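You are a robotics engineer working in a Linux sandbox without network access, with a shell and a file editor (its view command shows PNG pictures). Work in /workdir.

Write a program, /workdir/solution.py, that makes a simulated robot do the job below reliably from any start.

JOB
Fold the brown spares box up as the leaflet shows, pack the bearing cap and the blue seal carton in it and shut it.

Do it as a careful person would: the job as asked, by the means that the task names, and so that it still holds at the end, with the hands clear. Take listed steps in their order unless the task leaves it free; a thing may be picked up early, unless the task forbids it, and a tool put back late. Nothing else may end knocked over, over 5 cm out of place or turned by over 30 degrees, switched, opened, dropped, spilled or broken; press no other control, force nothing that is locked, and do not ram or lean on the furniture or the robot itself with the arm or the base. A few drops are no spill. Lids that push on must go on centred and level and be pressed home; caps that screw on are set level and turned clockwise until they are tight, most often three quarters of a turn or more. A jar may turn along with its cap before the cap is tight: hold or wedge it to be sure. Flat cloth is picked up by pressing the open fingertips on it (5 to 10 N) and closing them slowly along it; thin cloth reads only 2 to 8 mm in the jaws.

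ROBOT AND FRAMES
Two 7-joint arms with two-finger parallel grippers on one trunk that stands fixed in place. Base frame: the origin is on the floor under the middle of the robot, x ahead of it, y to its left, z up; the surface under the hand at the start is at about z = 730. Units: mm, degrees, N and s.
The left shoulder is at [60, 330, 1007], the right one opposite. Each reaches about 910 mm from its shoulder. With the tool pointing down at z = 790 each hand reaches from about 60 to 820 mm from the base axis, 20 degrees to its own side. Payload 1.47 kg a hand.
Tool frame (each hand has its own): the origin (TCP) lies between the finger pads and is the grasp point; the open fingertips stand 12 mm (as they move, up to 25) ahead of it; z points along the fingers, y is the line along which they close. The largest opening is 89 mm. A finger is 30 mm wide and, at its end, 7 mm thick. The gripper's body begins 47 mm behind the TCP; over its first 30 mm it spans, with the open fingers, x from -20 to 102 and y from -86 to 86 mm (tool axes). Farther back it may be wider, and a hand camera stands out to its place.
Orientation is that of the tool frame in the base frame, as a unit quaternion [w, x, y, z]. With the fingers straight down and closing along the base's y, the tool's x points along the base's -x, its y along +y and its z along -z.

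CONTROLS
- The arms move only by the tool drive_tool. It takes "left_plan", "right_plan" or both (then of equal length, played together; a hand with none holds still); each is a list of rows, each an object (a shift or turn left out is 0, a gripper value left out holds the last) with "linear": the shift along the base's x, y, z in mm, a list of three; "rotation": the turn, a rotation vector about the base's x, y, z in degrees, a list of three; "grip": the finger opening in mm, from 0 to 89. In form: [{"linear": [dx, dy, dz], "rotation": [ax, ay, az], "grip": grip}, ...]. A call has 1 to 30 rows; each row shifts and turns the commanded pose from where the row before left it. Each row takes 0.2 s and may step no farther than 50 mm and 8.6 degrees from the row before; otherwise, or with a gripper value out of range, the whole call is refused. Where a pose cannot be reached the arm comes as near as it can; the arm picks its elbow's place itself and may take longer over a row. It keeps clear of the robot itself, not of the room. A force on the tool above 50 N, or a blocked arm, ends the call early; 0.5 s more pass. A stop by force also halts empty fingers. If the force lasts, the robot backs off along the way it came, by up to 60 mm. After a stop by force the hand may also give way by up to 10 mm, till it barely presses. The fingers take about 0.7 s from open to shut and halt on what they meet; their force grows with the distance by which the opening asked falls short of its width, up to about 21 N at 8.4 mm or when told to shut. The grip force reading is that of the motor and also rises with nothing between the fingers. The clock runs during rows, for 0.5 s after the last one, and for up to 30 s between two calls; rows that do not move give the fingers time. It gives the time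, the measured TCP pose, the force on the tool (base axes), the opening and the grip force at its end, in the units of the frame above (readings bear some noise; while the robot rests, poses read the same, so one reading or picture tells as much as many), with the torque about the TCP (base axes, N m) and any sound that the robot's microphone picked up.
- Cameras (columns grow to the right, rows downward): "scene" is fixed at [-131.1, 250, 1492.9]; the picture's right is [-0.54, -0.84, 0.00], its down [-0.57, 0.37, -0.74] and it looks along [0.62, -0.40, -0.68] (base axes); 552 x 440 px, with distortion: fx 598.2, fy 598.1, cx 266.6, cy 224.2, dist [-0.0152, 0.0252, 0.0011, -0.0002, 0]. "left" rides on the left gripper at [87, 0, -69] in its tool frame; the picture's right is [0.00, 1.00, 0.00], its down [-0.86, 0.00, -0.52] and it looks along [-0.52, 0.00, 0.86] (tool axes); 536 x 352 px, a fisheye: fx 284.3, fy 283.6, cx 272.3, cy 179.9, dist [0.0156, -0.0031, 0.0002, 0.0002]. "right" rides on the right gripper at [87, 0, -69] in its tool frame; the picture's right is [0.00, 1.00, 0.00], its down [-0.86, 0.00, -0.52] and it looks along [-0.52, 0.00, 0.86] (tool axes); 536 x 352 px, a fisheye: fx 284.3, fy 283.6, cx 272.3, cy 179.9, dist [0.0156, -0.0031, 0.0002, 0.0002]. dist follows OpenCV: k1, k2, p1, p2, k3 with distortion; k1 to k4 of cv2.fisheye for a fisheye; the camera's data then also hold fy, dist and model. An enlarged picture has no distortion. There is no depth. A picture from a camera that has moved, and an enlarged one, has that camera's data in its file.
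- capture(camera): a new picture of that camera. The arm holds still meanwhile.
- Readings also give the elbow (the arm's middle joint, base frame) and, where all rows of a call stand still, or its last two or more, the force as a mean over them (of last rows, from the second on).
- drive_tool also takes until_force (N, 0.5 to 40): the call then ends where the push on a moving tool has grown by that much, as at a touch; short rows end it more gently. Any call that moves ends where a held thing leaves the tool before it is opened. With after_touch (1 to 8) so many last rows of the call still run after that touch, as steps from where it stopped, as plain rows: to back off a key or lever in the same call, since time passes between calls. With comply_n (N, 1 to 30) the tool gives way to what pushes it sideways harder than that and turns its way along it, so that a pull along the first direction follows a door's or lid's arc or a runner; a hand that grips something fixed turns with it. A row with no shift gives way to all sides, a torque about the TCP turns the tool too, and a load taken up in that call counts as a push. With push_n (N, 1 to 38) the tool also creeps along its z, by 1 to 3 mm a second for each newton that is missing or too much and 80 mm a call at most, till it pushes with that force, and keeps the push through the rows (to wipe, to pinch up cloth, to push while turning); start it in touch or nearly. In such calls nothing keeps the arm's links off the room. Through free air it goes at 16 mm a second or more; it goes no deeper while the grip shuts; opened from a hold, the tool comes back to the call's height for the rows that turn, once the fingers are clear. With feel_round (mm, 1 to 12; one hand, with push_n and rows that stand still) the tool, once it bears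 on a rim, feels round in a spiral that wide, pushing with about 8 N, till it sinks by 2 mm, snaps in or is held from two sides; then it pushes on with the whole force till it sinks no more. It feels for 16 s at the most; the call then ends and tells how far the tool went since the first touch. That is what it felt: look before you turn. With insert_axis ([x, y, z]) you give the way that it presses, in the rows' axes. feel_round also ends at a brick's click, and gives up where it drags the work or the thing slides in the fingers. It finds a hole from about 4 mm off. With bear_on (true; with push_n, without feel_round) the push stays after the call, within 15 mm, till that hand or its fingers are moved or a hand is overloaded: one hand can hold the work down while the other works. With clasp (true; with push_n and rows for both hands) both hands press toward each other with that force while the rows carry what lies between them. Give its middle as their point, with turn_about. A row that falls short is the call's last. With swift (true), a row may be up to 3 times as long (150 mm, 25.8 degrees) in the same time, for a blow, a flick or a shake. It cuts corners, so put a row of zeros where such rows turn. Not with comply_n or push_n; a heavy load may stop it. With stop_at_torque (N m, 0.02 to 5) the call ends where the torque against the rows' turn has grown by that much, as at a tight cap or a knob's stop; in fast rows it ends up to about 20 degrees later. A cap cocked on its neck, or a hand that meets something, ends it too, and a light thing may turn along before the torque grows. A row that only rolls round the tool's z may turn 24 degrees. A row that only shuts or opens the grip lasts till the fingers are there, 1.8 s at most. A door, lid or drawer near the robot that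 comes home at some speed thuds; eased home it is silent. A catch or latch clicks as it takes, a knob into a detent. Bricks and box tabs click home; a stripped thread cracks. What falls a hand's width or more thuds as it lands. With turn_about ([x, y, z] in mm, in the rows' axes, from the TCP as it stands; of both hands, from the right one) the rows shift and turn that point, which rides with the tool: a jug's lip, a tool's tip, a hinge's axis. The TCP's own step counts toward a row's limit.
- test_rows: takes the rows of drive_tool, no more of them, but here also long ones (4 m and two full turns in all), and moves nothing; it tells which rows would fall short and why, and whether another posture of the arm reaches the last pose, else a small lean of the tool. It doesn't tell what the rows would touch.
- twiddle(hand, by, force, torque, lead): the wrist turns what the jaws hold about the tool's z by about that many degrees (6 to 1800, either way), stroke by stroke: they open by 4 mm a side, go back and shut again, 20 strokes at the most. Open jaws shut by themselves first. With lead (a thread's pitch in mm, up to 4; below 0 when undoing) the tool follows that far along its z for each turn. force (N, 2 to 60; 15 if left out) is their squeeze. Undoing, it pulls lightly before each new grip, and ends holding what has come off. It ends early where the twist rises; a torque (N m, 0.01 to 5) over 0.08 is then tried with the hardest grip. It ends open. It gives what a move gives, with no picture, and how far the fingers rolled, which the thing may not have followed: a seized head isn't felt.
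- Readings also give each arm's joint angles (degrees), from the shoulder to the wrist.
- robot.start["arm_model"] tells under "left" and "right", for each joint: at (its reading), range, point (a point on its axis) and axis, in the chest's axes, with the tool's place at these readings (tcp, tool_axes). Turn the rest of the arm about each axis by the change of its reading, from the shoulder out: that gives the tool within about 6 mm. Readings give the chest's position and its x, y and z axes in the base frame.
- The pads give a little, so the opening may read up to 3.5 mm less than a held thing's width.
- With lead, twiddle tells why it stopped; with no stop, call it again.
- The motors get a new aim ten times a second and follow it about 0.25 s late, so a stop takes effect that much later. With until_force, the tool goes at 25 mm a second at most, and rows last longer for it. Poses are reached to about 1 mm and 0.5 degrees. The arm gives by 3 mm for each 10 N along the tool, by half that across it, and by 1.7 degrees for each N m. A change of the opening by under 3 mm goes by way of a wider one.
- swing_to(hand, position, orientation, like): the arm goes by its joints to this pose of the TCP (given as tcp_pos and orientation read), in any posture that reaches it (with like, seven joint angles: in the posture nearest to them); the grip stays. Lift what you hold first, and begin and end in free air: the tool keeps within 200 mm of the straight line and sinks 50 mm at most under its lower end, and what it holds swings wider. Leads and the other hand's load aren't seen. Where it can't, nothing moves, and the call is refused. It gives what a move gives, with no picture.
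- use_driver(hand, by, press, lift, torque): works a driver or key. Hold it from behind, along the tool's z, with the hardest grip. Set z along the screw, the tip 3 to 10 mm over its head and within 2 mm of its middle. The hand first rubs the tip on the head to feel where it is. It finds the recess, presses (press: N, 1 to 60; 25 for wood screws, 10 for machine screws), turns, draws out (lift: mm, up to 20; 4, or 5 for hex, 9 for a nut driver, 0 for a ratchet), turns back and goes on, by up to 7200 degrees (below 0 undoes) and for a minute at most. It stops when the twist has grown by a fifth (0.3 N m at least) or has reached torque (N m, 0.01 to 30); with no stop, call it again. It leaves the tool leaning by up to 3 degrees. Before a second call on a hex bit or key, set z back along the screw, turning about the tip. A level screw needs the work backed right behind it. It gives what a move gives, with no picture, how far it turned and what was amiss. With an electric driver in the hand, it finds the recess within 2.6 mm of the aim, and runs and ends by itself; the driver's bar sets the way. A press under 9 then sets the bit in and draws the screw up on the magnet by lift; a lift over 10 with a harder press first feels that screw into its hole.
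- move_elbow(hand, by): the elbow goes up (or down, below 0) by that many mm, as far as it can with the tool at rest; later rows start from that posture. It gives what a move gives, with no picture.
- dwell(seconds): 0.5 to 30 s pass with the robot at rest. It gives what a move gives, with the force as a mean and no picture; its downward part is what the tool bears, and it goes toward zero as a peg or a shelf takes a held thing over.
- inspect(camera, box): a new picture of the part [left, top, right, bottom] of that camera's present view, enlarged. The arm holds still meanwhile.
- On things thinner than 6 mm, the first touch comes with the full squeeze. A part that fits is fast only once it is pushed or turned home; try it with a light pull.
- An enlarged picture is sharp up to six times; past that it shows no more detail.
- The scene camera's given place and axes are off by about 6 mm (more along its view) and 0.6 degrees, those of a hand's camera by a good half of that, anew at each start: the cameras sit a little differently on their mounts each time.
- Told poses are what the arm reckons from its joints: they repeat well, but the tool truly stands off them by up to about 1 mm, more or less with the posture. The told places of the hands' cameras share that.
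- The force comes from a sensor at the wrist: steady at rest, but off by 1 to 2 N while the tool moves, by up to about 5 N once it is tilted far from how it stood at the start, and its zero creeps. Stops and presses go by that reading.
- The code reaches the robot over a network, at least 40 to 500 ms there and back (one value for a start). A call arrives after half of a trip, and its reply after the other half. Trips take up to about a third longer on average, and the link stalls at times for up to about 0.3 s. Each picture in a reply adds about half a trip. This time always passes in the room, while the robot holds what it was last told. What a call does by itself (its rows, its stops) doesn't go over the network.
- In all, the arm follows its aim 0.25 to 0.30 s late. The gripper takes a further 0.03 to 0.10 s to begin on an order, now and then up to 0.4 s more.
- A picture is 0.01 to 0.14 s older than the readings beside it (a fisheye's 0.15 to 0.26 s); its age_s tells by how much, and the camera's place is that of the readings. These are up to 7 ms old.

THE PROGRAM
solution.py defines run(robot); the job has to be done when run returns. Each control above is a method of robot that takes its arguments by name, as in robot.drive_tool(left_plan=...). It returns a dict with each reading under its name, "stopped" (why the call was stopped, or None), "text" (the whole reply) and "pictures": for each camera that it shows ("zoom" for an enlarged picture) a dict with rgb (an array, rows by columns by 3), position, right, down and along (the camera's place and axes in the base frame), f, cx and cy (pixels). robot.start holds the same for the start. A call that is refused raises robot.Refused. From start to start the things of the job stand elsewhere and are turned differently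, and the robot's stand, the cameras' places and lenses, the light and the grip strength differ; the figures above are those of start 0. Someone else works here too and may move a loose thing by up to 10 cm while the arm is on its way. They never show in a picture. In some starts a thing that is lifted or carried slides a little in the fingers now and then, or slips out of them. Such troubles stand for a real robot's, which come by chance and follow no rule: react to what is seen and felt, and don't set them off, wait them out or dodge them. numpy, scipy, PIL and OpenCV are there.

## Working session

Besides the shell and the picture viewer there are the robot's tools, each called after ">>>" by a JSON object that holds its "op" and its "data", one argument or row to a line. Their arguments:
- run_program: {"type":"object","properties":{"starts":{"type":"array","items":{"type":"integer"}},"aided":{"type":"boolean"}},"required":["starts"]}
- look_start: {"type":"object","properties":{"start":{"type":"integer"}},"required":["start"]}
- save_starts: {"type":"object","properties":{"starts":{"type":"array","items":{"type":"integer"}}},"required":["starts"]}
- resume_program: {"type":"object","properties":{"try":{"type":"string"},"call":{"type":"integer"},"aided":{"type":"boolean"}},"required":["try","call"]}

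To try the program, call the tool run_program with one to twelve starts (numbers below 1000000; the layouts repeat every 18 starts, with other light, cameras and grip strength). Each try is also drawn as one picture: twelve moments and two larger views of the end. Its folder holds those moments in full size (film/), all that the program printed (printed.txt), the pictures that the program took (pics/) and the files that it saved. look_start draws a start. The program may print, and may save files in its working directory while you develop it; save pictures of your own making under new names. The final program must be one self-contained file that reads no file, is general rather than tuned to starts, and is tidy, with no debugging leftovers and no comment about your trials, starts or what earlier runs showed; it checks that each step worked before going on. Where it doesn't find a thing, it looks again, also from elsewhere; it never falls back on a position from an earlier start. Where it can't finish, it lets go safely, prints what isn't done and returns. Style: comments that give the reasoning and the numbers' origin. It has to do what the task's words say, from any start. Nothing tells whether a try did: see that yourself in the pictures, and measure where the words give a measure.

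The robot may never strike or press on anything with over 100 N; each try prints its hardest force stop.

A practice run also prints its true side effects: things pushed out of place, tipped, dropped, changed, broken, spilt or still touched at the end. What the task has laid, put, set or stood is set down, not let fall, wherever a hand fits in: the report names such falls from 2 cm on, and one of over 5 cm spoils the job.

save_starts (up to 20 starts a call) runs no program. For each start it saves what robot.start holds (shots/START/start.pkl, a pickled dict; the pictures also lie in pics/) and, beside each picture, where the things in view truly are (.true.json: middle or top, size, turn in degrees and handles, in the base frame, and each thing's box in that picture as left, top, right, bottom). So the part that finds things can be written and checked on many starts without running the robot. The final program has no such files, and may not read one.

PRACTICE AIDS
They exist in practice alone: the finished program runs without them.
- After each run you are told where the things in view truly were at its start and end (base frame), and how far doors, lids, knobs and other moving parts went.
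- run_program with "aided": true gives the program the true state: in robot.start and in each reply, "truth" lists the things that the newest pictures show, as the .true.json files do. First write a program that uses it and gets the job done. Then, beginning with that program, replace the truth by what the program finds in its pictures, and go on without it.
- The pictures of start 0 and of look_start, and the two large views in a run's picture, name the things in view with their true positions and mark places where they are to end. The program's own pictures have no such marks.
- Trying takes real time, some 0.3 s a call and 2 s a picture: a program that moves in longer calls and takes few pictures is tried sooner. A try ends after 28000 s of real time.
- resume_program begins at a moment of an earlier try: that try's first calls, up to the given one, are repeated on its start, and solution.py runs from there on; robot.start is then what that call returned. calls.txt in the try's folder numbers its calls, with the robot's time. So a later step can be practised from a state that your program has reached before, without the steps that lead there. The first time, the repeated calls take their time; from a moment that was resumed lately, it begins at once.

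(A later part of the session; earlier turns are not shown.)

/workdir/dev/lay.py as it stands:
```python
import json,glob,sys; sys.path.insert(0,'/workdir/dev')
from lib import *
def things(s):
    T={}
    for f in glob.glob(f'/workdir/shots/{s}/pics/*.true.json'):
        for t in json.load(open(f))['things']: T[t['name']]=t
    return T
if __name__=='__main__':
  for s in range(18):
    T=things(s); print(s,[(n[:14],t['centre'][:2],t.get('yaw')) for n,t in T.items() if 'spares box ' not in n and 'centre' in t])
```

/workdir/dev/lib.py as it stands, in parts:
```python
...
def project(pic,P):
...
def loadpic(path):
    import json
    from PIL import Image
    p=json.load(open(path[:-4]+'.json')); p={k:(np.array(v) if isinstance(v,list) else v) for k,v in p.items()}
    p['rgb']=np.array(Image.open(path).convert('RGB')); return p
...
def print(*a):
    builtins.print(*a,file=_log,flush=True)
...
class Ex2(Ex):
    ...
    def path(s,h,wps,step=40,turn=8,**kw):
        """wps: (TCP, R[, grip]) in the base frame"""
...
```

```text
truly, at the end (base frame, mm): brown spares box middle [407.0, -27.0, 731.0], turned -163.0 degrees; bearing cap middle [320.0, 314.0, 742.0], turned -68.0 degrees; brown spares box inside top [407.0, -29.0, 733.0], turned -163.0 degrees; blue seal carton middle [435.0, 273.0, 741.0], turned 122.0 degrees; brown spares box lid middle [471.0, -237.0, 731.0], turned to 0.0 degrees (shut 90.0, open 0.0); brown spares box back wall middle [440.0, -135.0, 731.0], turned to -0.0 degrees (shut 90.0, open 0.0); brown spares box left lid wing middle [583.0, -206.0, 731.0], turned to 0.0 degrees (shut 90.0, open 0.0); brown spares box left front ear middle [496.0, 117.0, 731.0], turned to -0.0 degrees (shut 90.0, open 0.0); brown spares box lid flap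 middle [500.0, -335.0, 731.0], turned to 0.0 degrees (shut 90.0, open 0.0); brown spares box right lid wing middle [360.0, -274.0, 731.0], turned to 0.0 degrees (shut 90.0, open 0.0); brown spares box left back ear middle [561.0, -97.0, 731.0], turned to 0.0 degrees (shut 90.0, open 0.0); leaflet middle [748.0, -125.0, 863.0], turned -94.0 degrees; brown spares box inner wall middle [357.0, 135.0, 731.0], turned to -0.0 degrees (shut 90.0, open 0.0); brown spares box wall top middle [366.0, 108.0, 731.0], turned to -0.0 degrees (shut 90.0, open 0.0); brown spares box right back ear middle [318.0, -171.0, 731.0], turned to 0.0 degrees (shut 90.0, open 0.0); brown spares box front wall middle [374.0, 80.0, 731.0], turned to -0.0 degrees (shut 90.0, open 0.0)
truly, parts that move: brown spares box left side turns from 90 (shut) to 0 (open) degrees: 0 at the start, 0 to 0 on the way, 0 at the end; brown spares box left back ear turns from 90 (shut) to 0 (open) degrees: 0 at the start, 0 to 0 on the way, 0 at the end; brown spares box left front ear turns from 90 (shut) to 0 (open) degrees: -0 at the start, -0 to -0 on the way, -0 at the end; brown spares box back wall turns from 90 (shut) to 0 (open) degrees: -0 at the start, -0 to -0 on the way, -0 at the end; brown spares box left lid wing turns from 90 (shut) to 0 (open) degrees: 0 at the start, 0 to 0 on the way, 0 at the end; brown spares box front wall turns from 90 (shut) to 0 (open) degrees: -0 at the start, -0 to -0 on the way, -0 at the end; brown spares box wall top turns from 90 (shut) to 0 (open) degrees: -0 at the start, -0 to -0 on the way, -0 at the end; brown spares box lid turns from 90 (shut) to 0 (open) degrees: 0 at the start, 0 to 0 on the way, 0 at the end

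start 12: the program ran to its end; ended at 10 s after 7 calls; force stops 0; side effects: none; picture: runs/040_start12/film.png
truly, at the start (base frame, mm): brown spares box middle [567.0, -110.0, 731.0], turned 164.0 degrees; bearing cap middle [501.0, 120.0, 742.0], turned 4.0 degrees; brown spares box inside top [566.0, -111.0, 733.0], turned 164.0 degrees; blue seal carton middle [395.0, 47.0, 741.0], turned 103.0 degrees; brown spares box lid middle [507.0, -321.0, 731.0], turned to 0.0 degrees (shut 90.0, open 0.0); brown spares box right lid wing middle [394.0, -292.0, 731.0], turned to 0.0 degrees (shut 90.0, open 0.0); brown spares box back wall middle [536.0, -218.0, 731.0], turned to -0.0 degrees (shut 90.0, open 0.0); brown spares box lid flap middle [479.0, -420.0, 731.0], turned to 0.0 degrees (shut 90.0, open 0.0); brown spares box left lid wing middle [619.0, -356.0, 731.0], turned to 0.0 degrees (shut 90.0, open 0.0); brown spares box right back ear middle [414.0, -183.0, 731.0], turned to 0.0 degrees (shut 90.0, open 0.0); brown spares box left back ear middle [659.0, -252.0, 731.0], turned to 0.0 degrees (shut 90.0, open 0.0); brown spares box right side middle [445.0, -75.0, 731.0], turned to 0.0 degrees (shut 90.0, open 0.0); brown spares box right front ear middle [475.0, 33.0, 731.0], turned to -0.0 degrees (shut 90.0, open 0.0); brown spares box left side middle [689.0, -144.0, 731.0], turned to 0.0 degrees (shut 90.0, open 0.0); leaflet middle [818.0, -347.0, 863.0], turned -92.0 degrees; brown spares box inner wall middle [613.0, 53.0, 731.0], turned to -0.0 degrees (shut 90.0, open 0.0)
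truly, at the end (base frame, mm): brown spares box middle [567.0, -110.0, 731.0], turned 164.0 degrees; bearing cap middle [501.0, 120.0, 742.0], turned 4.0 degrees; brown spares box inside top [566.0, -111.0, 733.0], turned 164.0 degrees; blue seal carton middle [395.0, 47.0, 741.0], turned 103.0 degrees; brown spares box back wall middle [536.0, -218.0, 731.0], turned to -0.0 degrees (shut 90.0, open 0.0); brown spares box right back ear middle [414.0, -183.0, 731.0], turned to 0.0 degrees (shut 90.0, open 0.0); brown spares box lid middle [507.0, -321.0, 731.0], turned to 0.0 degrees (shut 90.0, open 0.0); brown spares box right lid wing middle [394.0, -292.0, 731.0], turned to 0.0 degrees (shut 90.0, open 0.0); brown spares box right side middle [445.0, -75.0, 731.0], turned to 0.0 degrees (shut 90.0, open 0.0); brown spares box left back ear middle [659.0, -252.0, 731.0], turned to 0.0 degrees (shut 90.0, open 0.0); brown spares box left lid wing middle [619.0, -356.0, 731.0], turned to 0.0 degrees (shut 90.0, open 0.0); brown spares box right front ear middle [475.0, 33.0, 731.0], turned to -0.0 degrees (shut 90.0, open 0.0); brown spares box lid flap middle [479.0, -420.0, 731.0], turned to 0.0 degrees (shut 90.0, open 0.0); gauge caddy middle [490.0, 445.0, 748.0], turned -90.0 degrees; brown spares box inner wall middle [613.0, 53.0, 731.0], turned to -0.0 degrees (shut 90.0, open 0.0); brown spares box left side middle [689.0, -144.0, 731.0], turned to 0.0 degrees (shut 90.0, open 0.0)
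truly, parts that move: brown spares box lid turns from 90 (shut) to 0 (open) degrees: 0 at the start, 0 to 0 on the way, 0 at the end; brown spares box right lid wing turns from 90 (shut) to 0 (open) degrees: 0 at the start, 0 to 0 on the way, 0 at the end; brown spares box back wall turns from 90 (shut) to 0 (open) degrees: -0 at the start, -0 to -0 on the way, -0 at the end; brown spares box lid flap turns from 90 (shut) to 0 (open) degrees: 0 at the start, 0 to 0 on the way, 0 at the end; brown spares box left lid wing turns from 90 (shut) to 0 (open) degrees: 0 at the start, 0 to 0 on the way, 0 at the end; brown spares box right back ear turns from 90 (shut) to 0 (open) degrees: 0 at the start, 0 to 0 on the way, 0 at the end; brown spares box left back ear turns from 90 (shut) to 0 (open) degrees: 0 at the start, 0 to 0 on the way, 0 at the end; brown spares box right side turns from 90 (shut) to 0 (open) degrees: 0 at the start, 0 to 0 on the way, 0 at the end

start 13: the program ran to its end; ended at 8 s after 7 calls; force stops 0; side effects: none; picture: runs/040_start13/film.png
truly, at the start (base frame, mm): brown spares box middle [508.0, -164.0, 731.0], turned -171.0 degrees; bearing cap middle [677.0, 141.0, 742.0], turned -42.0 degrees; brown spares box inside top [509.0, -165.0, 733.0], turned -171.0 degrees; blue seal carton middle [515.0, 129.0, 741.0], turned 132.0 degrees; brown spares box lid middle [541.0, -380.0, 731.0], turned to 0.0 degrees (shut 90.0, open 0.0); brown spares box back wall middle [525.0, -275.0, 731.0], turned to -0.0 degrees (shut 90.0, open 0.0); brown spares box left lid wing middle [657.0, -366.0, 731.0], turned to 0.0 degrees (shut 90.0, open 0.0); brown spares box right lid wing middle [426.0, -401.0, 731.0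], turned to 0.0 degrees (shut 90.0, open 0.0); brown spares box left back ear middle [651.0, -255.0, 731.0], turned to 0.0 degrees (shut 90.0, open 0.0); brown spares box lid flap middle [557.0, -482.0, 731.0], turned to 0.0 degrees (shut 90.0, open 0.0); brown spares box right back ear middle [400.0, -293.0, 731.0], turned to 0.0 degrees (shut 90.0, open 0.0); brown spares box left side middle [634.0, -144.0, 731.0], turned to 0.0 degrees (shut 90.0, open 0.0); brown spares box right side middle [383.0, -183.0, 731.0], turned to 0.0 degrees (shut 90.0, open 0.0); brown spares box inner wall middle [483.0, 4.0, 731.0], turned to -0.0 degrees (shut 90.0, open 0.0); brown spares box wall top middle [487.0, -24.0, 731.0], turned to -0.0 degrees (shut 90.0, open 0.0); brown spares box front wall middle [491.0, -52.0, 731.0], turned to -0.0 degrees (shut 90.0, open 0.0)
truly, at the end (base frame, mm): brown spares box middle [508.0, -164.0, 731.0], turned -171.0 degrees; bearing cap middle [677.0, 141.0, 742.0], turned -42.0 degrees; brown spares box inside top [509.0, -165.0, 733.0], turned -171.0 degrees; blue seal carton middle [515.0, 129.0, 741.0], turned 132.0 degrees; brown spares box back wall middle [525.0, -275.0, 731.0], turned to -0.0 degrees (shut 90.0, open 0.0); brown spares box right side middle [383.0, -183.0, 731.0], turned to 0.0 degrees (shut 90.0, open 0.0); brown spares box right back ear middle [400.0, -293.0, 731.0], turned to 0.0 degrees (shut 90.0, open 0.0); brown spares box front wall middle [491.0, -52.0, 731.0], turned to -0.0 degrees (shut 90.0, open 0.0); brown spares box left side middle [634.0, -144.0, 731.0], turned to 0.0 degrees (shut 90.0, open 0.0); brown spares box lid middle [541.0, -380.0, 731.0], turned to 0.0 degrees (shut 90.0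, open 0.0); brown spares box left back ear middle [651.0, -255.0, 731.0], turned to 0.0 degrees (shut 90.0, open 0.0); brown spares box right front ear middle [366.0, -71.0, 731.0], turned to -0.0 degrees (shut 90.0, open 0.0); brown spares box right lid wing middle [426.0, -401.0, 731.0], turned to 0.0 degrees (shut 90.0, open 0.0); brown spares box wall top middle [487.0, -24.0, 731.0], turned to -0.0 degrees (shut 90.0, open 0.0); gauge caddy middle [541.0, 445.0, 748.0], turned -90.0 degrees; brown spares box inner wall middle [483.0, 4.0, 731.0], turned to -0.0 degrees (shut 90.0, open 0.0)
truly, parts that move: brown spares box lid turns from 90 (shut) to 0 (open) degrees: 0 at the start, 0 to 0 on the way, 0 at the end; brown spares box back wall turns from 90 (shut) to 0 (open) degrees: -0 at the start, -0 to -0 on the way, -0 at the end; brown spares box left lid wing turns from 90 (shut) to 0 (open) degrees: 0 at the start, 0 to 0 on the way, 0 at the end; brown spares box right lid wing turns from 90 (shut) to 0 (open) degrees: 0 at the start, 0 to 0 on the way, 0 at the end; brown spares box left back ear turns from 90 (shut) to 0 (open) degrees: 0 at the start, 0 to 0 on the way, 0 at the end; brown spares box lid flap turns from 90 (shut) to 0 (open) degrees: 0 at the start, 0 to 0 on the way, 0 at the end; brown spares box right back ear turns from 90 (shut) to 0 (open) degrees: 0 at the start, 0 to 0 on the way, 0 at the end; brown spares box left side turns from 90 (shut) to 0 (open) degrees: 0 at the start, 0 to 0 on the way, 0 at the end

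start 14: the program ran to its end; ended at 11 s after 7 calls; force stops 0; side effects: none; picture: runs/040_start14/film.png
truly, at the start (base frame, mm): brown spares box middle [493.0, -146.0, 731.0], turned 175.0 degrees; bearing cap middle [739.0, 85.0, 742.0], turned 129.0 degrees; brown spares box inside top [493.0, -147.0, 733.0], turned 175.0 degrees; blue seal carton middle [572.0, 98.0, 741.0], turned -179.0 degrees; brown spares box inner wall middle [508.0, 23.0, 731.0], turned to -0.0 degrees (shut 90.0, open 0.0); brown spares box right back ear middle [357.0, -246.0, 731.0], turned to 0.0 degrees (shut 90.0, open 0.0); brown spares box right side middle [367.0, -135.0, 731.0], turned to 0.0 degrees (shut 90.0, open 0.0); brown spares box back wall middle [484.0, -258.0, 731.0], turned to -0.0 degrees (shut 90.0, open 0.0); brown spares box wall top middle [506.0, -5.0, 731.0], turned to -0.0 degrees (shut 90.0, open 0.0); brown spares box right front ear middle [377.0, -23.0, 731.0], turned to -0.0 degrees (shut 90.0, open 0.0); brown spares box front wall middle [503.0, -34.0, 731.0], turned to -0.0 degrees (shut 90.0, open 0.0); brown spares box right lid wing middle [358.0, -357.0, 731.0], turned to 0.0 degrees (shut 90.0, open 0.0); brown spares box lid middle [474.0, -364.0, 731.0], turned to 0.0 degrees (shut 90.0, open 0.0); brown spares box left back ear middle [610.0, -268.0, 731.0], turned to 0.0 degrees (shut 90.0, open 0.0); brown spares box left side middle [620.0, -157.0, 731.0], turned to 0.0 degrees (shut 90.0, open 0.0); gauge caddy middle [490.0, 445.0, 748.0], turned -90.0 degrees
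truly, at the end (base frame, mm): brown spares box middle [493.0, -146.0, 731.0], turned 175.0 degrees; bearing cap middle [739.0, 85.0, 742.0], turned 129.0 degrees; brown spares box inside top [493.0, -147.0, 733.0], turned 175.0 degrees; blue seal carton middle [572.0, 98.0, 741.0], turned -179.0 degrees; brown spares box back wall middle [484.0, -258.0, 731.0], turned to -0.0 degrees (shut 90.0, open 0.0); brown spares box right back ear middle [357.0, -246.0, 731.0], turned to 0.0 degrees (shut 90.0, open 0.0); brown spares box left back ear middle [610.0, -268.0, 731.0], turned to 0.0 degrees (shut 90.0, open 0.0); brown spares box lid middle [474.0, -364.0, 731.0], turned to 0.0 degrees (shut 90.0, open 0.0); brown spares box right side middle [367.0, -135.0, 731.0], turned to 0.0 degrees (shut 90.0, open 0.0); brown spares box left side middle [620.0, -157.0, 731.0], turned to 0.0 degrees (shut 90.0, open 0.0); brown spares box right lid wing middle [358.0, -357.0, 731.0], turned to 0.0 degrees (shut 90.0, open 0.0); brown spares box front wall middle [503.0, -34.0, 731.0], turned to -0.0 degrees (shut 90.0, open 0.0); brown spares box left lid wing middle [590.0, -378.0, 731.0], turned to 0.0 degrees (shut 90.0, open 0.0); gauge caddy middle [490.0, 445.0, 748.0], turned -90.0 degrees; brown spares box inner wall middle [508.0, 23.0, 731.0], turned to -0.0 degrees (shut 90.0, open 0.0); brown spares box wall top middle [506.0, -5.0, 731.0], turned to -0.0 degrees (shut 90.0, open 0.0)
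truly, parts that move: brown spares box inner wall turns from 90 (shut) to 0 (open) degrees: -0 at the start, -0 to -0 on the way, -0 at the end; brown spares box right back ear turns from 90 (shut) to 0 (open) degrees: 0 at the start, 0 to 0 on the way, 0 at the end; brown spares box right side turns from 90 (shut) to 0 (open) degrees: 0 at the start, 0 to 0 on the way, 0 at the end; brown spares box back wall turns from 90 (shut) to 0 (open) degrees: -0 at the start, -0 to -0 on the way, -0 at the end; brown spares box wall top turns from 90 (shut) to 0 (open) degrees: -0 at the start, -0 to -0 on the way, -0 at the end; brown spares box right front ear turns from 90 (shut) to 0 (open) degrees: -0 at the start, -0 to -0 on the way, -0 at the end; brown spares box front wall turns from 90 (shut) to 0 (open) degrees: -0 at the start, -0 to -0 on the way, -0 at the end; brown spares box right lid wing turns from 90 (shut) to 0 (open) degrees: 0 at the start, 0 to 0 on the way, 0 at the end

start 15: the program ran to its end; ended at 8 s after 7 calls; force stops 0; side effects: none; picture: runs/040_start15/film.png
truly, at the start (base frame, mm): brown spares box middle [495.0, -163.0, 731.0], turned 148.0 degrees; bearing cap middle [672.0, 158.0, 742.0], turned 31.0 degrees; brown spares box inside top [494.0, -165.0, 733.0], turned 148.0 degrees; blue seal carton middle [544.0, 105.0, 741.0], turned 155.0 degrees; leaflet middle [789.0, -263.0, 863.0], turned -95.0 degrees; brown spares box left side middle [603.0, -230.0, 731.0], turned to 0.0 degrees (shut 90.0, open 0.0); brown spares box left back ear middle [544.0, -325.0, 731.0], turned to 0.0 degrees (shut 90.0, open 0.0); brown spares box left front ear middle [662.0, -135.0, 731.0], turned to -0.0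 degrees (shut 90.0, open 0.0); brown spares box back wall middle [436.0, -259.0, 731.0], turned to -0.0 degrees (shut 90.0, open 0.0); brown spares box left lid wing middle [477.0, -414.0, 731.0], turned to 0.0 degrees (shut 90.0, open 0.0); brown spares box front wall middle [554.0, -68.0, 731.0], turned to -0.0 degrees (shut 90.0, open 0.0); gauge caddy middle [490.0, 445.0, 748.0], turned -90.0 degrees; brown spares box wall top middle [570.0, -43.0, 731.0], turned to -0.0 degrees (shut 90.0, open 0.0); brown spares box lid middle [380.0, -350.0, 731.0], turned to 0.0 degrees (shut 90.0, open 0.0); brown spares box inner wall middle [585.0, -19.0, 731.0], turned to -0.0 degrees (shut 90.0, open 0.0); brown spares box right side middle [387.0, -96.0, 731.0], turned to 0.0 degrees (shut 90.0, open 0.0)
truly, at the end (base frame, mm): brown spares box middle [495.0, -163.0, 731.0], turned 148.0 degrees; bearing cap middle [672.0, 158.0, 742.0], turned 31.0 degrees; brown spares box inside top [494.0, -165.0, 733.0], turned 148.0 degrees; blue seal carton middle [544.0, 105.0, 741.0], turned 155.0 degrees; brown spares box back wall middle [436.0, -259.0, 731.0], turned to -0.0 degrees (shut 90.0, open 0.0); brown spares box left side middle [603.0, -230.0, 731.0], turned to 0.0 degrees (shut 90.0, open 0.0); brown spares box left back ear middle [544.0, -325.0, 731.0], turned to 0.0 degrees (shut 90.0, open 0.0); brown spares box right side middle [387.0, -96.0, 731.0], turned to 0.0 degrees (shut 90.0, open 0.0); brown spares box right back ear middle [328.0, -191.0, 731.0], turned to 0.0 degrees (shut 90.0, open 0.0); brown spares box lid middle [380.0, -350.0, 731.0], turned to 0.0 degrees (shut 90.0, open 0.0); brown spares box front wall middle [554.0, -68.0, 731.0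], turned to -0.0 degrees (shut 90.0, open 0.0); brown spares box left lid wing middle [477.0, -414.0, 731.0], turned to 0.0 degrees (shut 90.0, open 0.0); brown spares box wall top middle [570.0, -43.0, 731.0], turned to -0.0 degrees (shut 90.0, open 0.0); leaflet middle [789.0, -263.0, 863.0], turned -95.0 degrees; brown spares box left front ear middle [662.0, -135.0, 731.0], turned to -0.0 degrees (shut 90.0, open 0.0); gauge caddy middle [490.0, 445.0, 748.0], turned -90.0 degrees
truly, parts that move: brown spares box left side turns from 90 (shut) to 0 (open) degrees: 0 at the start, 0 to 0 on the way, 0 at the end; brown spares box left back ear turns from 90 (shut) to 0 (open) degrees: 0 at the start, 0 to 0 on the way, 0 at the end; brown spares box left front ear turns from 90 (shut) to 0 (open) degrees: -0 at the start, -0 to -0 on the way, -0 at the end; brown spares box back wall turns from 90 (shut) to 0 (open) degrees: -0 at the start, -0 to -0 on the way, -0 at the end; brown spares box left lid wing turns from 90 (shut) to 0 (open) degrees: 0 at the start, 0 to 0 on the way, 0 at the end; brown spares box front wall turns from 90 (shut) to 0 (open) degrees: -0 at the start, -0 to -0 on the way, -0 at the end; brown spares box wall top turns from 90 (shut) to 0 (open) degrees: -0 at the start, -0 to -0 on the way, -0 at the end; brown spares box lid turns from 90 (shut) to 0 (open) degrees: 0 at the start, 0 to 0 on the way, 0 at the end

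start 16: the program ran to its end; ended at 11 s after 7 calls; force stops 0; side effects: none; picture: runs/040_start16/film.png
truly, at the start (base frame, mm): brown spares box middle [520.0, -34.0, 731.0], turned 175.0 degrees; bearing cap middle [403.0, 305.0, 742.0], turned -150.0 degrees; brown spares box inside top [519.0, -36.0, 733.0], turned 175.0 degrees; blue seal carton middle [596.0, 217.0, 741.0], turned 127.0 degrees; brown spares box right back ear middle [384.0, -135.0, 731.0], turned to 0.0 degrees (shut 90.0, open 0.0); brown spares box back wall middle [510.0, -146.0, 731.0], turned to -0.0 degrees (shut 90.0, open 0.0); brown spares box right side middle [393.0, -23.0, 731.0], turned to 0.0 degrees (shut 90.0, open 0.0); brown spares box right lid wing middle [384.0, -246.0, 731.0], turned to 0.0 degrees (shut 90.0, open 0.0); brown spares box lid middle [501.0, -253.0, 731.0], turned to 0.0 degrees (shut 90.0, open 0.0); brown spares box left back ear middle [637.0, -157.0, 731.0], turned to 0.0 degrees (shut 90.0, open 0.0); brown spares box right front ear middle [403.0, 89.0, 731.0], turned to -0.0 degrees (shut 90.0, open 0.0); brown spares box front wall middle [529.0, 78.0, 731.0], turned to -0.0 degrees (shut 90.0, open 0.0); brown spares box left side middle [646.0, -45.0, 731.0], turned to 0.0 degrees (shut 90.0, open 0.0); brown spares box left lid wing middle [617.0, -266.0, 731.0], turned to 0.0 degrees (shut 90.0, open 0.0); brown spares box wall top middle [532.0, 106.0, 731.0], turned to -0.0 degrees (shut 90.0, open 0.0); brown spares box lid flap middle [492.0, -355.0, 731.0], turned to 0.0 degrees (shut 90.0, open 0.0)
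truly, at the end (base frame, mm): brown spares box middle [520.0, -34.0, 731.0], turned 175.0 degrees; bearing cap middle [403.0, 305.0, 742.0], turned -150.0 degrees; brown spares box inside top [519.0, -36.0, 733.0], turned 175.0 degrees; blue seal carton middle [596.0, 217.0, 741.0], turned 127.0 degrees; brown spares box lid middle [501.0, -253.0, 731.0], turned to 0.0 degrees (shut 90.0, open 0.0); brown spares box back wall middle [510.0, -146.0, 731.0], turned to -0.0 degrees (shut 90.0, open 0.0); brown spares box right lid wing middle [384.0, -246.0, 731.0], turned to 0.0 degrees (shut 90.0, open 0.0); brown spares box inner wall middle [534.0, 135.0, 731.0], turned to -0.0 degrees (shut 90.0, open 0.0); brown spares box right back ear middle [384.0, -135.0, 731.0], turned to 0.0 degrees (shut 90.0, open 0.0); brown spares box wall top middle [532.0, 106.0, 731.0], turned to -0.0 degrees (shut 90.0, open 0.0); brown spares box lid flap middle [492.0, -355.0, 731.0], turned to 0.0 degrees (shut 90.0, open 0.0); brown spares box left lid wing middle [617.0, -266.0, 731.0], turned to 0.0 degrees (shut 90.0, open 0.0); brown spares box front wall middle [529.0, 78.0, 731.0], turned to -0.0 degrees (shut 90.0, open 0.0); brown spares box right front ear middle [403.0, 89.0, 731.0], turned to -0.0 degrees (shut 90.0, open 0.0); brown spares box left back ear middle [637.0, -157.0, 731.0], turned to 0.0 degrees (shut 90.0, open 0.0); brown spares box right side middle [393.0, -23.0, 731.0], turned to 0.0 degrees (shut 90.0, open 0.0)
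truly, parts that move: brown spares box right back ear turns from 90 (shut) to 0 (open) degrees: 0 at the start, 0 to 0 on the way, 0 at the end; brown spares box back wall turns from 90 (shut) to 0 (open) degrees: -0 at the start, -0 to -0 on the way, -0 at the end; brown spares box right side turns from 90 (shut) to 0 (open) degrees: 0 at the start, 0 to 0 on the way, 0 at the end; brown spares box right lid wing turns from 90 (shut) to 0 (open) degrees: 0 at the start, 0 to 0 on the way, 0 at the end; brown spares box lid turns from 90 (shut) to 0 (open) degrees: 0 at the start, 0 to 0 on the way, 0 at the end; brown spares box left back ear turns from 90 (shut) to 0 (open) degrees: 0 at the start, 0 to 0 on the way, 0 at the end; brown spares box right front ear turns from 90 (shut) to 0 (open) degrees: -0 at the start, -0 to -0 on the way, -0 at the end; brown spares box front wall turns from 90 (shut) to 0 (open) degrees: -0 at the start, -0 to -0 on the way, -0 at the end

start 17: the program ran to its end; ended at 9 s after 7 calls; force stops 0; side effects: none; picture: runs/040_start17/film.png
truly, at the start (base frame, mm): brown spares box middle [382.0, -170.0, 731.0], turned -163.0 degrees; bearing cap middle [592.0, -7.0, 742.0], turned 80.0 degrees; brown spares box inside top [383.0, -172.0, 733.0], turned -163.0 degrees; blue seal carton middle [376.0, 94.0, 741.0], turned 24.0 degrees; brown spares box left front ear middle [471.0, -26.0, 731.0], turned to -0.0 degrees (shut 90.0, open 0.0); brown spares box inner wall middle [333.0, -8.0, 731.0], turned to -0.0 degrees (shut 90.0, open 0.0); brown spares box wall top middle [342.0, -35.0, 731.0], turned to -0.0 degrees (shut 90.0, open 0.0); brown spares box front wall middle [350.0,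 -62.0, 731.0], turned to -0.0 degrees (shut 90.0, open 0.0); brown spares box left side middle [504.0, -133.0, 731.0], turned to 0.0 degrees (shut 90.0, open 0.0); brown spares box back wall middle [415.0, -278.0, 731.0], turned to -0.0 degrees (shut 90.0, open 0.0); brown spares box right back ear middle [293.0, -314.0, 731.0], turned to 0.0 degrees (shut 90.0, open 0.0); gauge caddy middle [440.0, 345.0, 748.0], turned -90.0 degrees; brown spares box lid middle [445.0, -380.0, 731.0], turned to 0.0 degrees (shut 90.0, open 0.0); brown spares box right side middle [260.0, -207.0, 731.0], turned to 0.0 degrees (shut 90.0, open 0.0); brown spares box right lid wing middle [335.0, -417.0, 731.0], turned to 0.0 degrees (shut 90.0, open 0.0); brown spares box left back ear middle [536.0, -240.0, 731.0], turned to 0.0 degrees (shut 90.0, open 0.0)
truly, at the end (base frame, mm): brown spares box middle [382.0, -170.0, 731.0], turned -163.0 degrees; bearing cap middle [592.0, -7.0, 742.0], turned 80.0 degrees; brown spares box inside top [383.0, -172.0, 733.0], turned -163.0 degrees; blue seal carton middle [376.0, 94.0, 741.0], turned 24.0 degrees; brown spares box left back ear middle [536.0, -240.0, 731.0], turned to 0.0 degrees (shut 90.0, open 0.0); gauge caddy middle [440.0, 345.0, 748.0], turned -90.0 degrees; brown spares box back wall middle [415.0, -278.0, 731.0], turned to -0.0 degrees (shut 90.0, open 0.0); brown spares box left side middle [504.0, -133.0, 731.0], turned to 0.0 degrees (shut 90.0, open 0.0); brown spares box left lid wing middle [558.0, -350.0, 731.0], turned to 0.0 degrees (shut 90.0, open 0.0); leaflet middle [747.0, -314.0, 863.0], turned -83.0 degrees; brown spares box lid middle [445.0, -380.0, 731.0], turned to 0.0 degrees (shut 90.0, open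 0.0); brown spares box left front ear middle [471.0, -26.0, 731.0], turned to -0.0 degrees (shut 90.0, open 0.0); brown spares box front wall middle [350.0, -62.0, 731.0], turned to -0.0 degrees (shut 90.0, open 0.0); brown spares box right back ear middle [293.0, -314.0, 731.0], turned to 0.0 degrees (shut 90.0, open 0.0); brown spares box right side middle [260.0, -207.0, 731.0], turned to 0.0 degrees (shut 90.0, open 0.0); brown spares box wall top middle [342.0, -35.0, 731.0], turned to -0.0 degrees (shut 90.0, open 0.0)
truly, parts that move: brown spares box left front ear turns from 90 (shut) to 0 (open) degrees: -0 at the start, -0 to -0 on the way, -0 at the end; brown spares box inner wall turns from 90 (shut) to 0 (open) degrees: -0 at the start, -0 to -0 on the way, -0 at the end; brown spares box wall top turns from 90 (shut) to 0 (open) degrees: -0 at the start, -0 to -0 on the way, -0 at the end; brown spares box front wall turns from 90 (shut) to 0 (open) degrees: -0 at the start, -0 to -0 on the way, -0 at the end; brown spares box left side turns from 90 (shut) to 0 (open) degrees: 0 at the start, 0 to 0 on the way, 0 at the end; brown spares box back wall turns from 90 (shut) to 0 (open) degrees: -0 at the start, -0 to -0 on the way, -0 at the end; brown spares box right back ear turns from 90 (shut) to 0 (open) degrees: 0 at the start, 0 to 0 on the way, 0 at the end; brown spares box lid turns from 90 (shut) to 0 (open) degrees: 0 at the start, 0 to 0 on the way, 0 at the end
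```

```bash
cd /workdir; ls -la --time-style=full-iso runs/040*/log.txt | awk '{print $7,$9}'; cat runs/039_start0/log.txt; ls runs/039_start0/pics
```

```text
16:02:51.586585117 runs/040_start10/log.txt
16:02:03.290583080 runs/040_start11/log.txt
16:02:04.874583147 runs/040_start12/log.txt
16:02:28.810584156 runs/040_start13/log.txt
16:02:31.038584250 runs/040_start14/log.txt
16:02:49.262585019 runs/040_start15/log.txt
16:02:54.422585236 runs/040_start16/log.txt
16:02:51.086585096 runs/040_start17/log.txt
16:02:32.370584306 runs/040_start6/log.txt
16:02:04.746583141 runs/040_start7/log.txt
16:02:03.914583106 runs/040_start8/log.txt
16:02:32.910584329 runs/040_start9/log.txt
swing left [ 16.9 -31.2  -0.1 136.2 -12.1  45.5  23. ] 0.0 None
swing right [ 18.4 -30.5  -0.1 135.7 -13.3  45.7  25.2] 0.0 None
8.6
000_left.json
000_left.png
000_right.json
000_right.png
000_scene.json
000_scene.png
004_left.json
004_left.png
005_right.json
005_right.png
006_zoom.json
006_zoom.png
007_zoom.json
007_zoom.png
008_zoom.json
008_zoom.png
```

```bash
cd /workdir
cat > dev/maps.py <<'E'
import sys,glob,cv2; sys.path.insert(0,'/workdir/dev')
from lay import *
from PIL import Image
def rdir(s): return f'/workdir/runs/{"039" if s<6 else "040"}_start{s}/pics/'
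if __name__=='__main__':
  S=.45; xs=np.arange(1000,150,-1/S); ys=np.arange(560,-760,-1/S); X,Y=np.meshgrid(xs,ys,indexing='ij'); P=np.stack([X,Y,X*0+730],-1)
  ims=[]
  for s in range(18):
    o=[]
    for f in ('004_left.png','005_right.png'):
        p=loadpic(rdir(s)+f); uv=project(p,P).astype(np.float32); o.append(cv2.remap(p['rgb'],uv[...,0],uv[...,1],cv2.INTER_LINEAR))
    im=np.where((Y>30)[...,None],o[0],o[1]).copy()
    for x in range(200,1000,100): i=int((1000-x)*S); cv2.line(im,(0,i),(8,i),(255,0,0)); cv2.putText(im,str(x),(9,i+3),0,.33,(255,0,0))
    for y in range(-700,501,100): j=int((560-y)*S); cv2.line(im,(j,0),(j,8),(255,0,0)); cv2.putText(im,str(y),(j-10,18),0,.33,(255,0,0))
    cv2.putText(im,str(s),(50,370),0,.8,(255,255,0),2); ims.append(im)
  for k in range(2): Image.fromarray(np.vstack([np.hstack(ims[9*k+i:9*k+i+3]) for i in (0,3,6)])).save(f'/workdir/tmp/map{k}.png')
E
python3 dev/maps.py
```

```text
(no output)
```

View /workdir/tmp/map0.png

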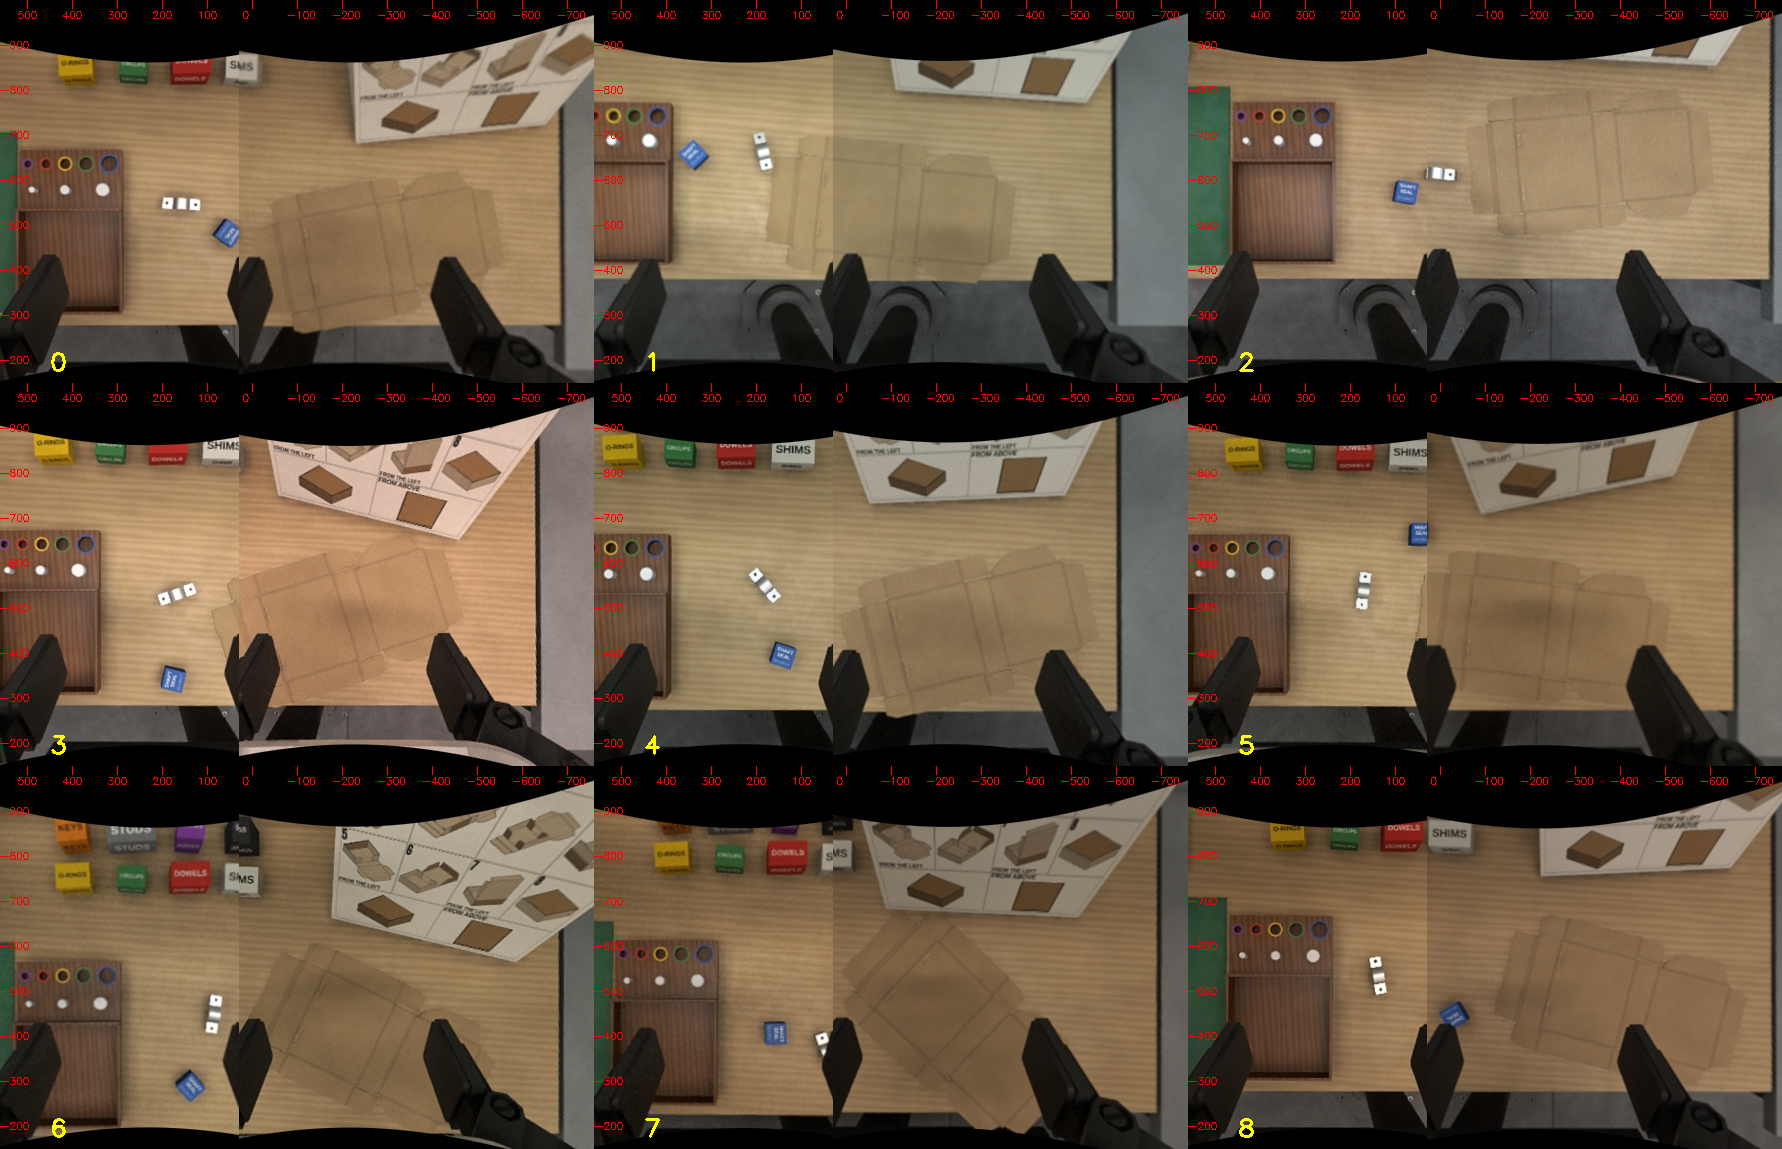

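View /workdir/tmp/map1.png

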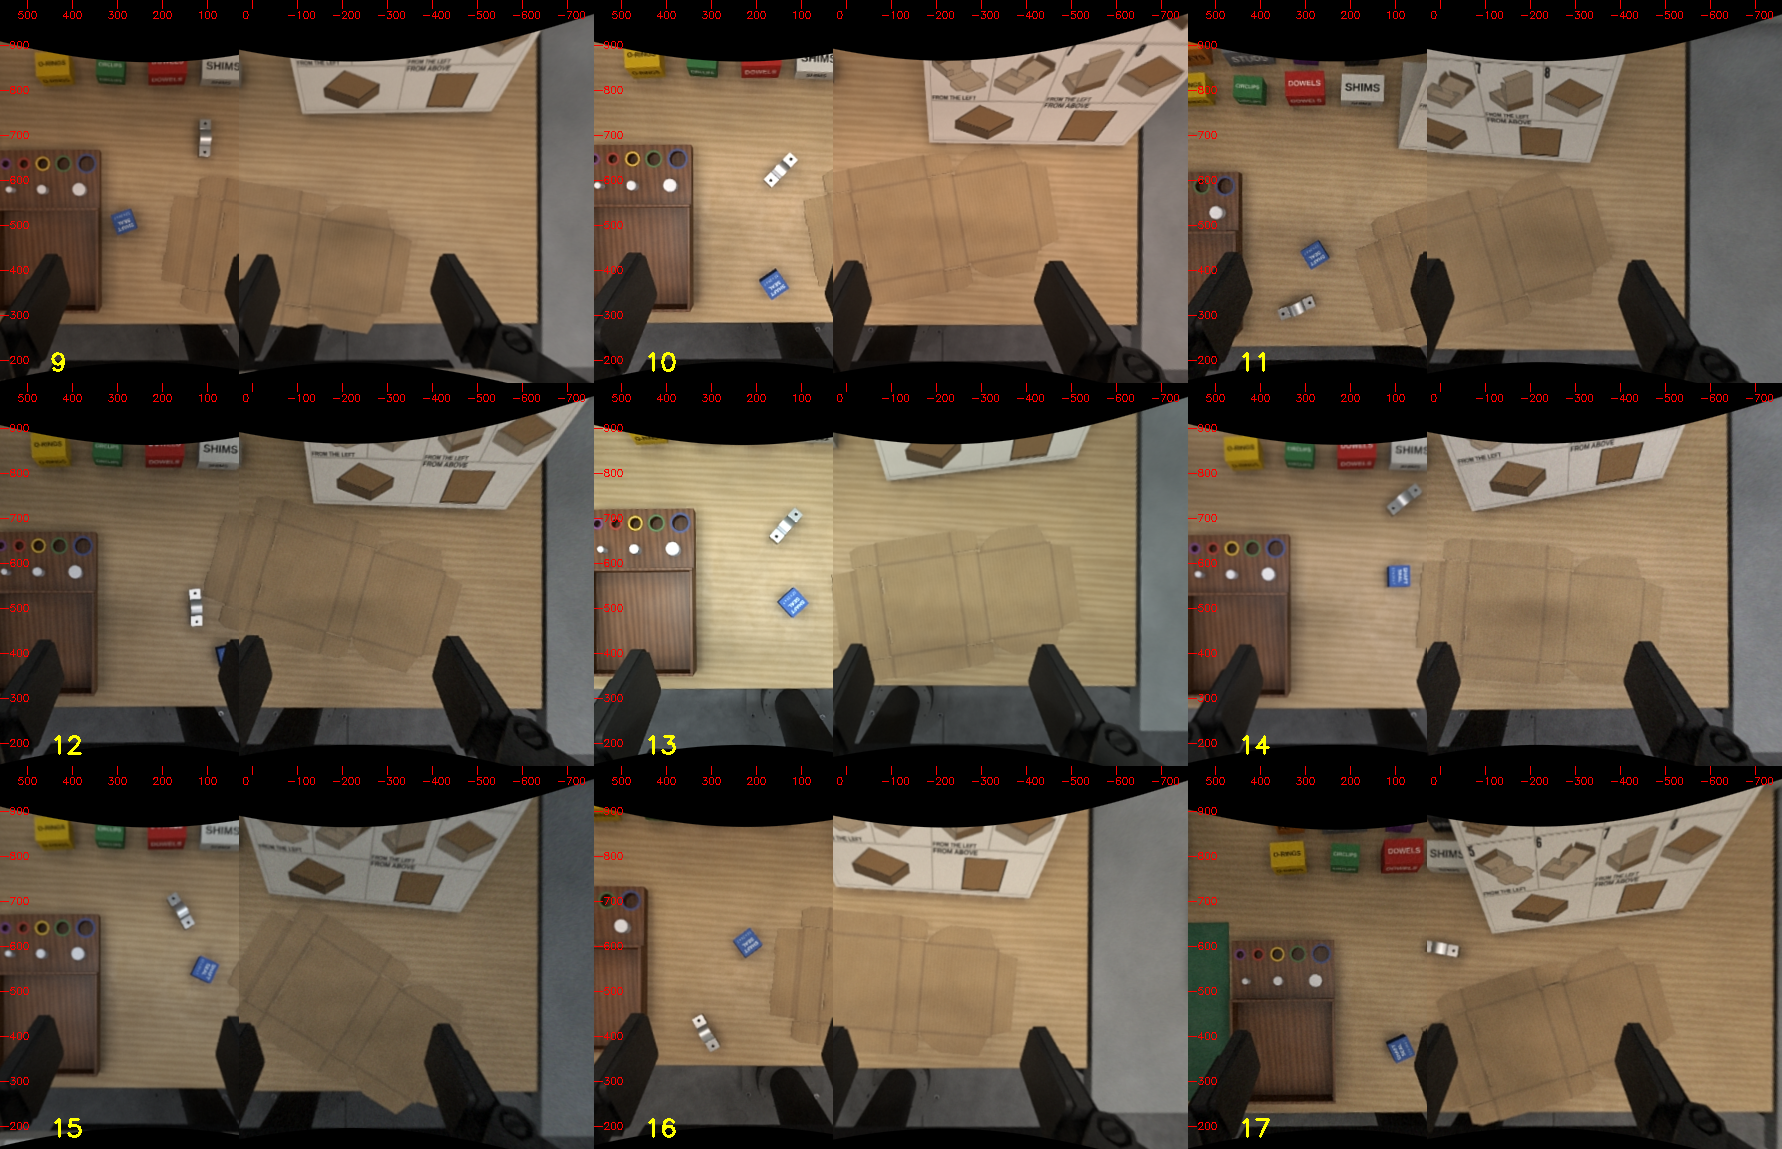

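```bash
cd /workdir
cat > dev/prof.py <<'E'
import sys; sys.path.insert(0,'/workdir/dev')
from maps import *
import matplotlib; matplotlib.use('Agg')
E
python3 -c "import matplotlib; print(matplotlib.__version__)"; python3 - <<'E'
import sys; sys.path.insert(0,'/workdir/dev')
from maps import *
ims=[]
for s in (2,8,10,13,14,5):
    t=things(s)['brown spares box']; c=np.r_[t['centre'][:2],730.]; B=Rz(t['yaw']+180)
    S=1.3; xs=np.arange(175,-175,-1/S); ys=np.arange(220,-370,-1/S); X,Y=np.meshgrid(xs,ys,indexing='ij'); P=c+np.stack([X,Y,X*0+3],-1)@B.T
    p=loadpic(rdir(s)+'005_right.png'); uv=project(p,P).astype(np.float32); im=cv2.remap(p['rgb'],uv[...,0],uv[...,1],cv2.INTER_CUBIC).astype(np.float32)
    l=np.log(im+5); l=l-cv2.GaussianBlur(l,(0,0),25); ims.append(np.clip(128+l*600,0,255).astype(np.uint8))
Image.fromarray(np.vstack([np.hstack(ims[i:i+2]) for i in (0,2,4)])).save('tmp/a.png')
E
```

```text
Traceback (most recent call last):
  File "<string>", line 1, in <module>
    import matplotlib; print(matplotlib.__version__)
    ^^^^^^^^^^^^^^^^^
ModuleNotFoundError: No module named 'matplotlib'
```

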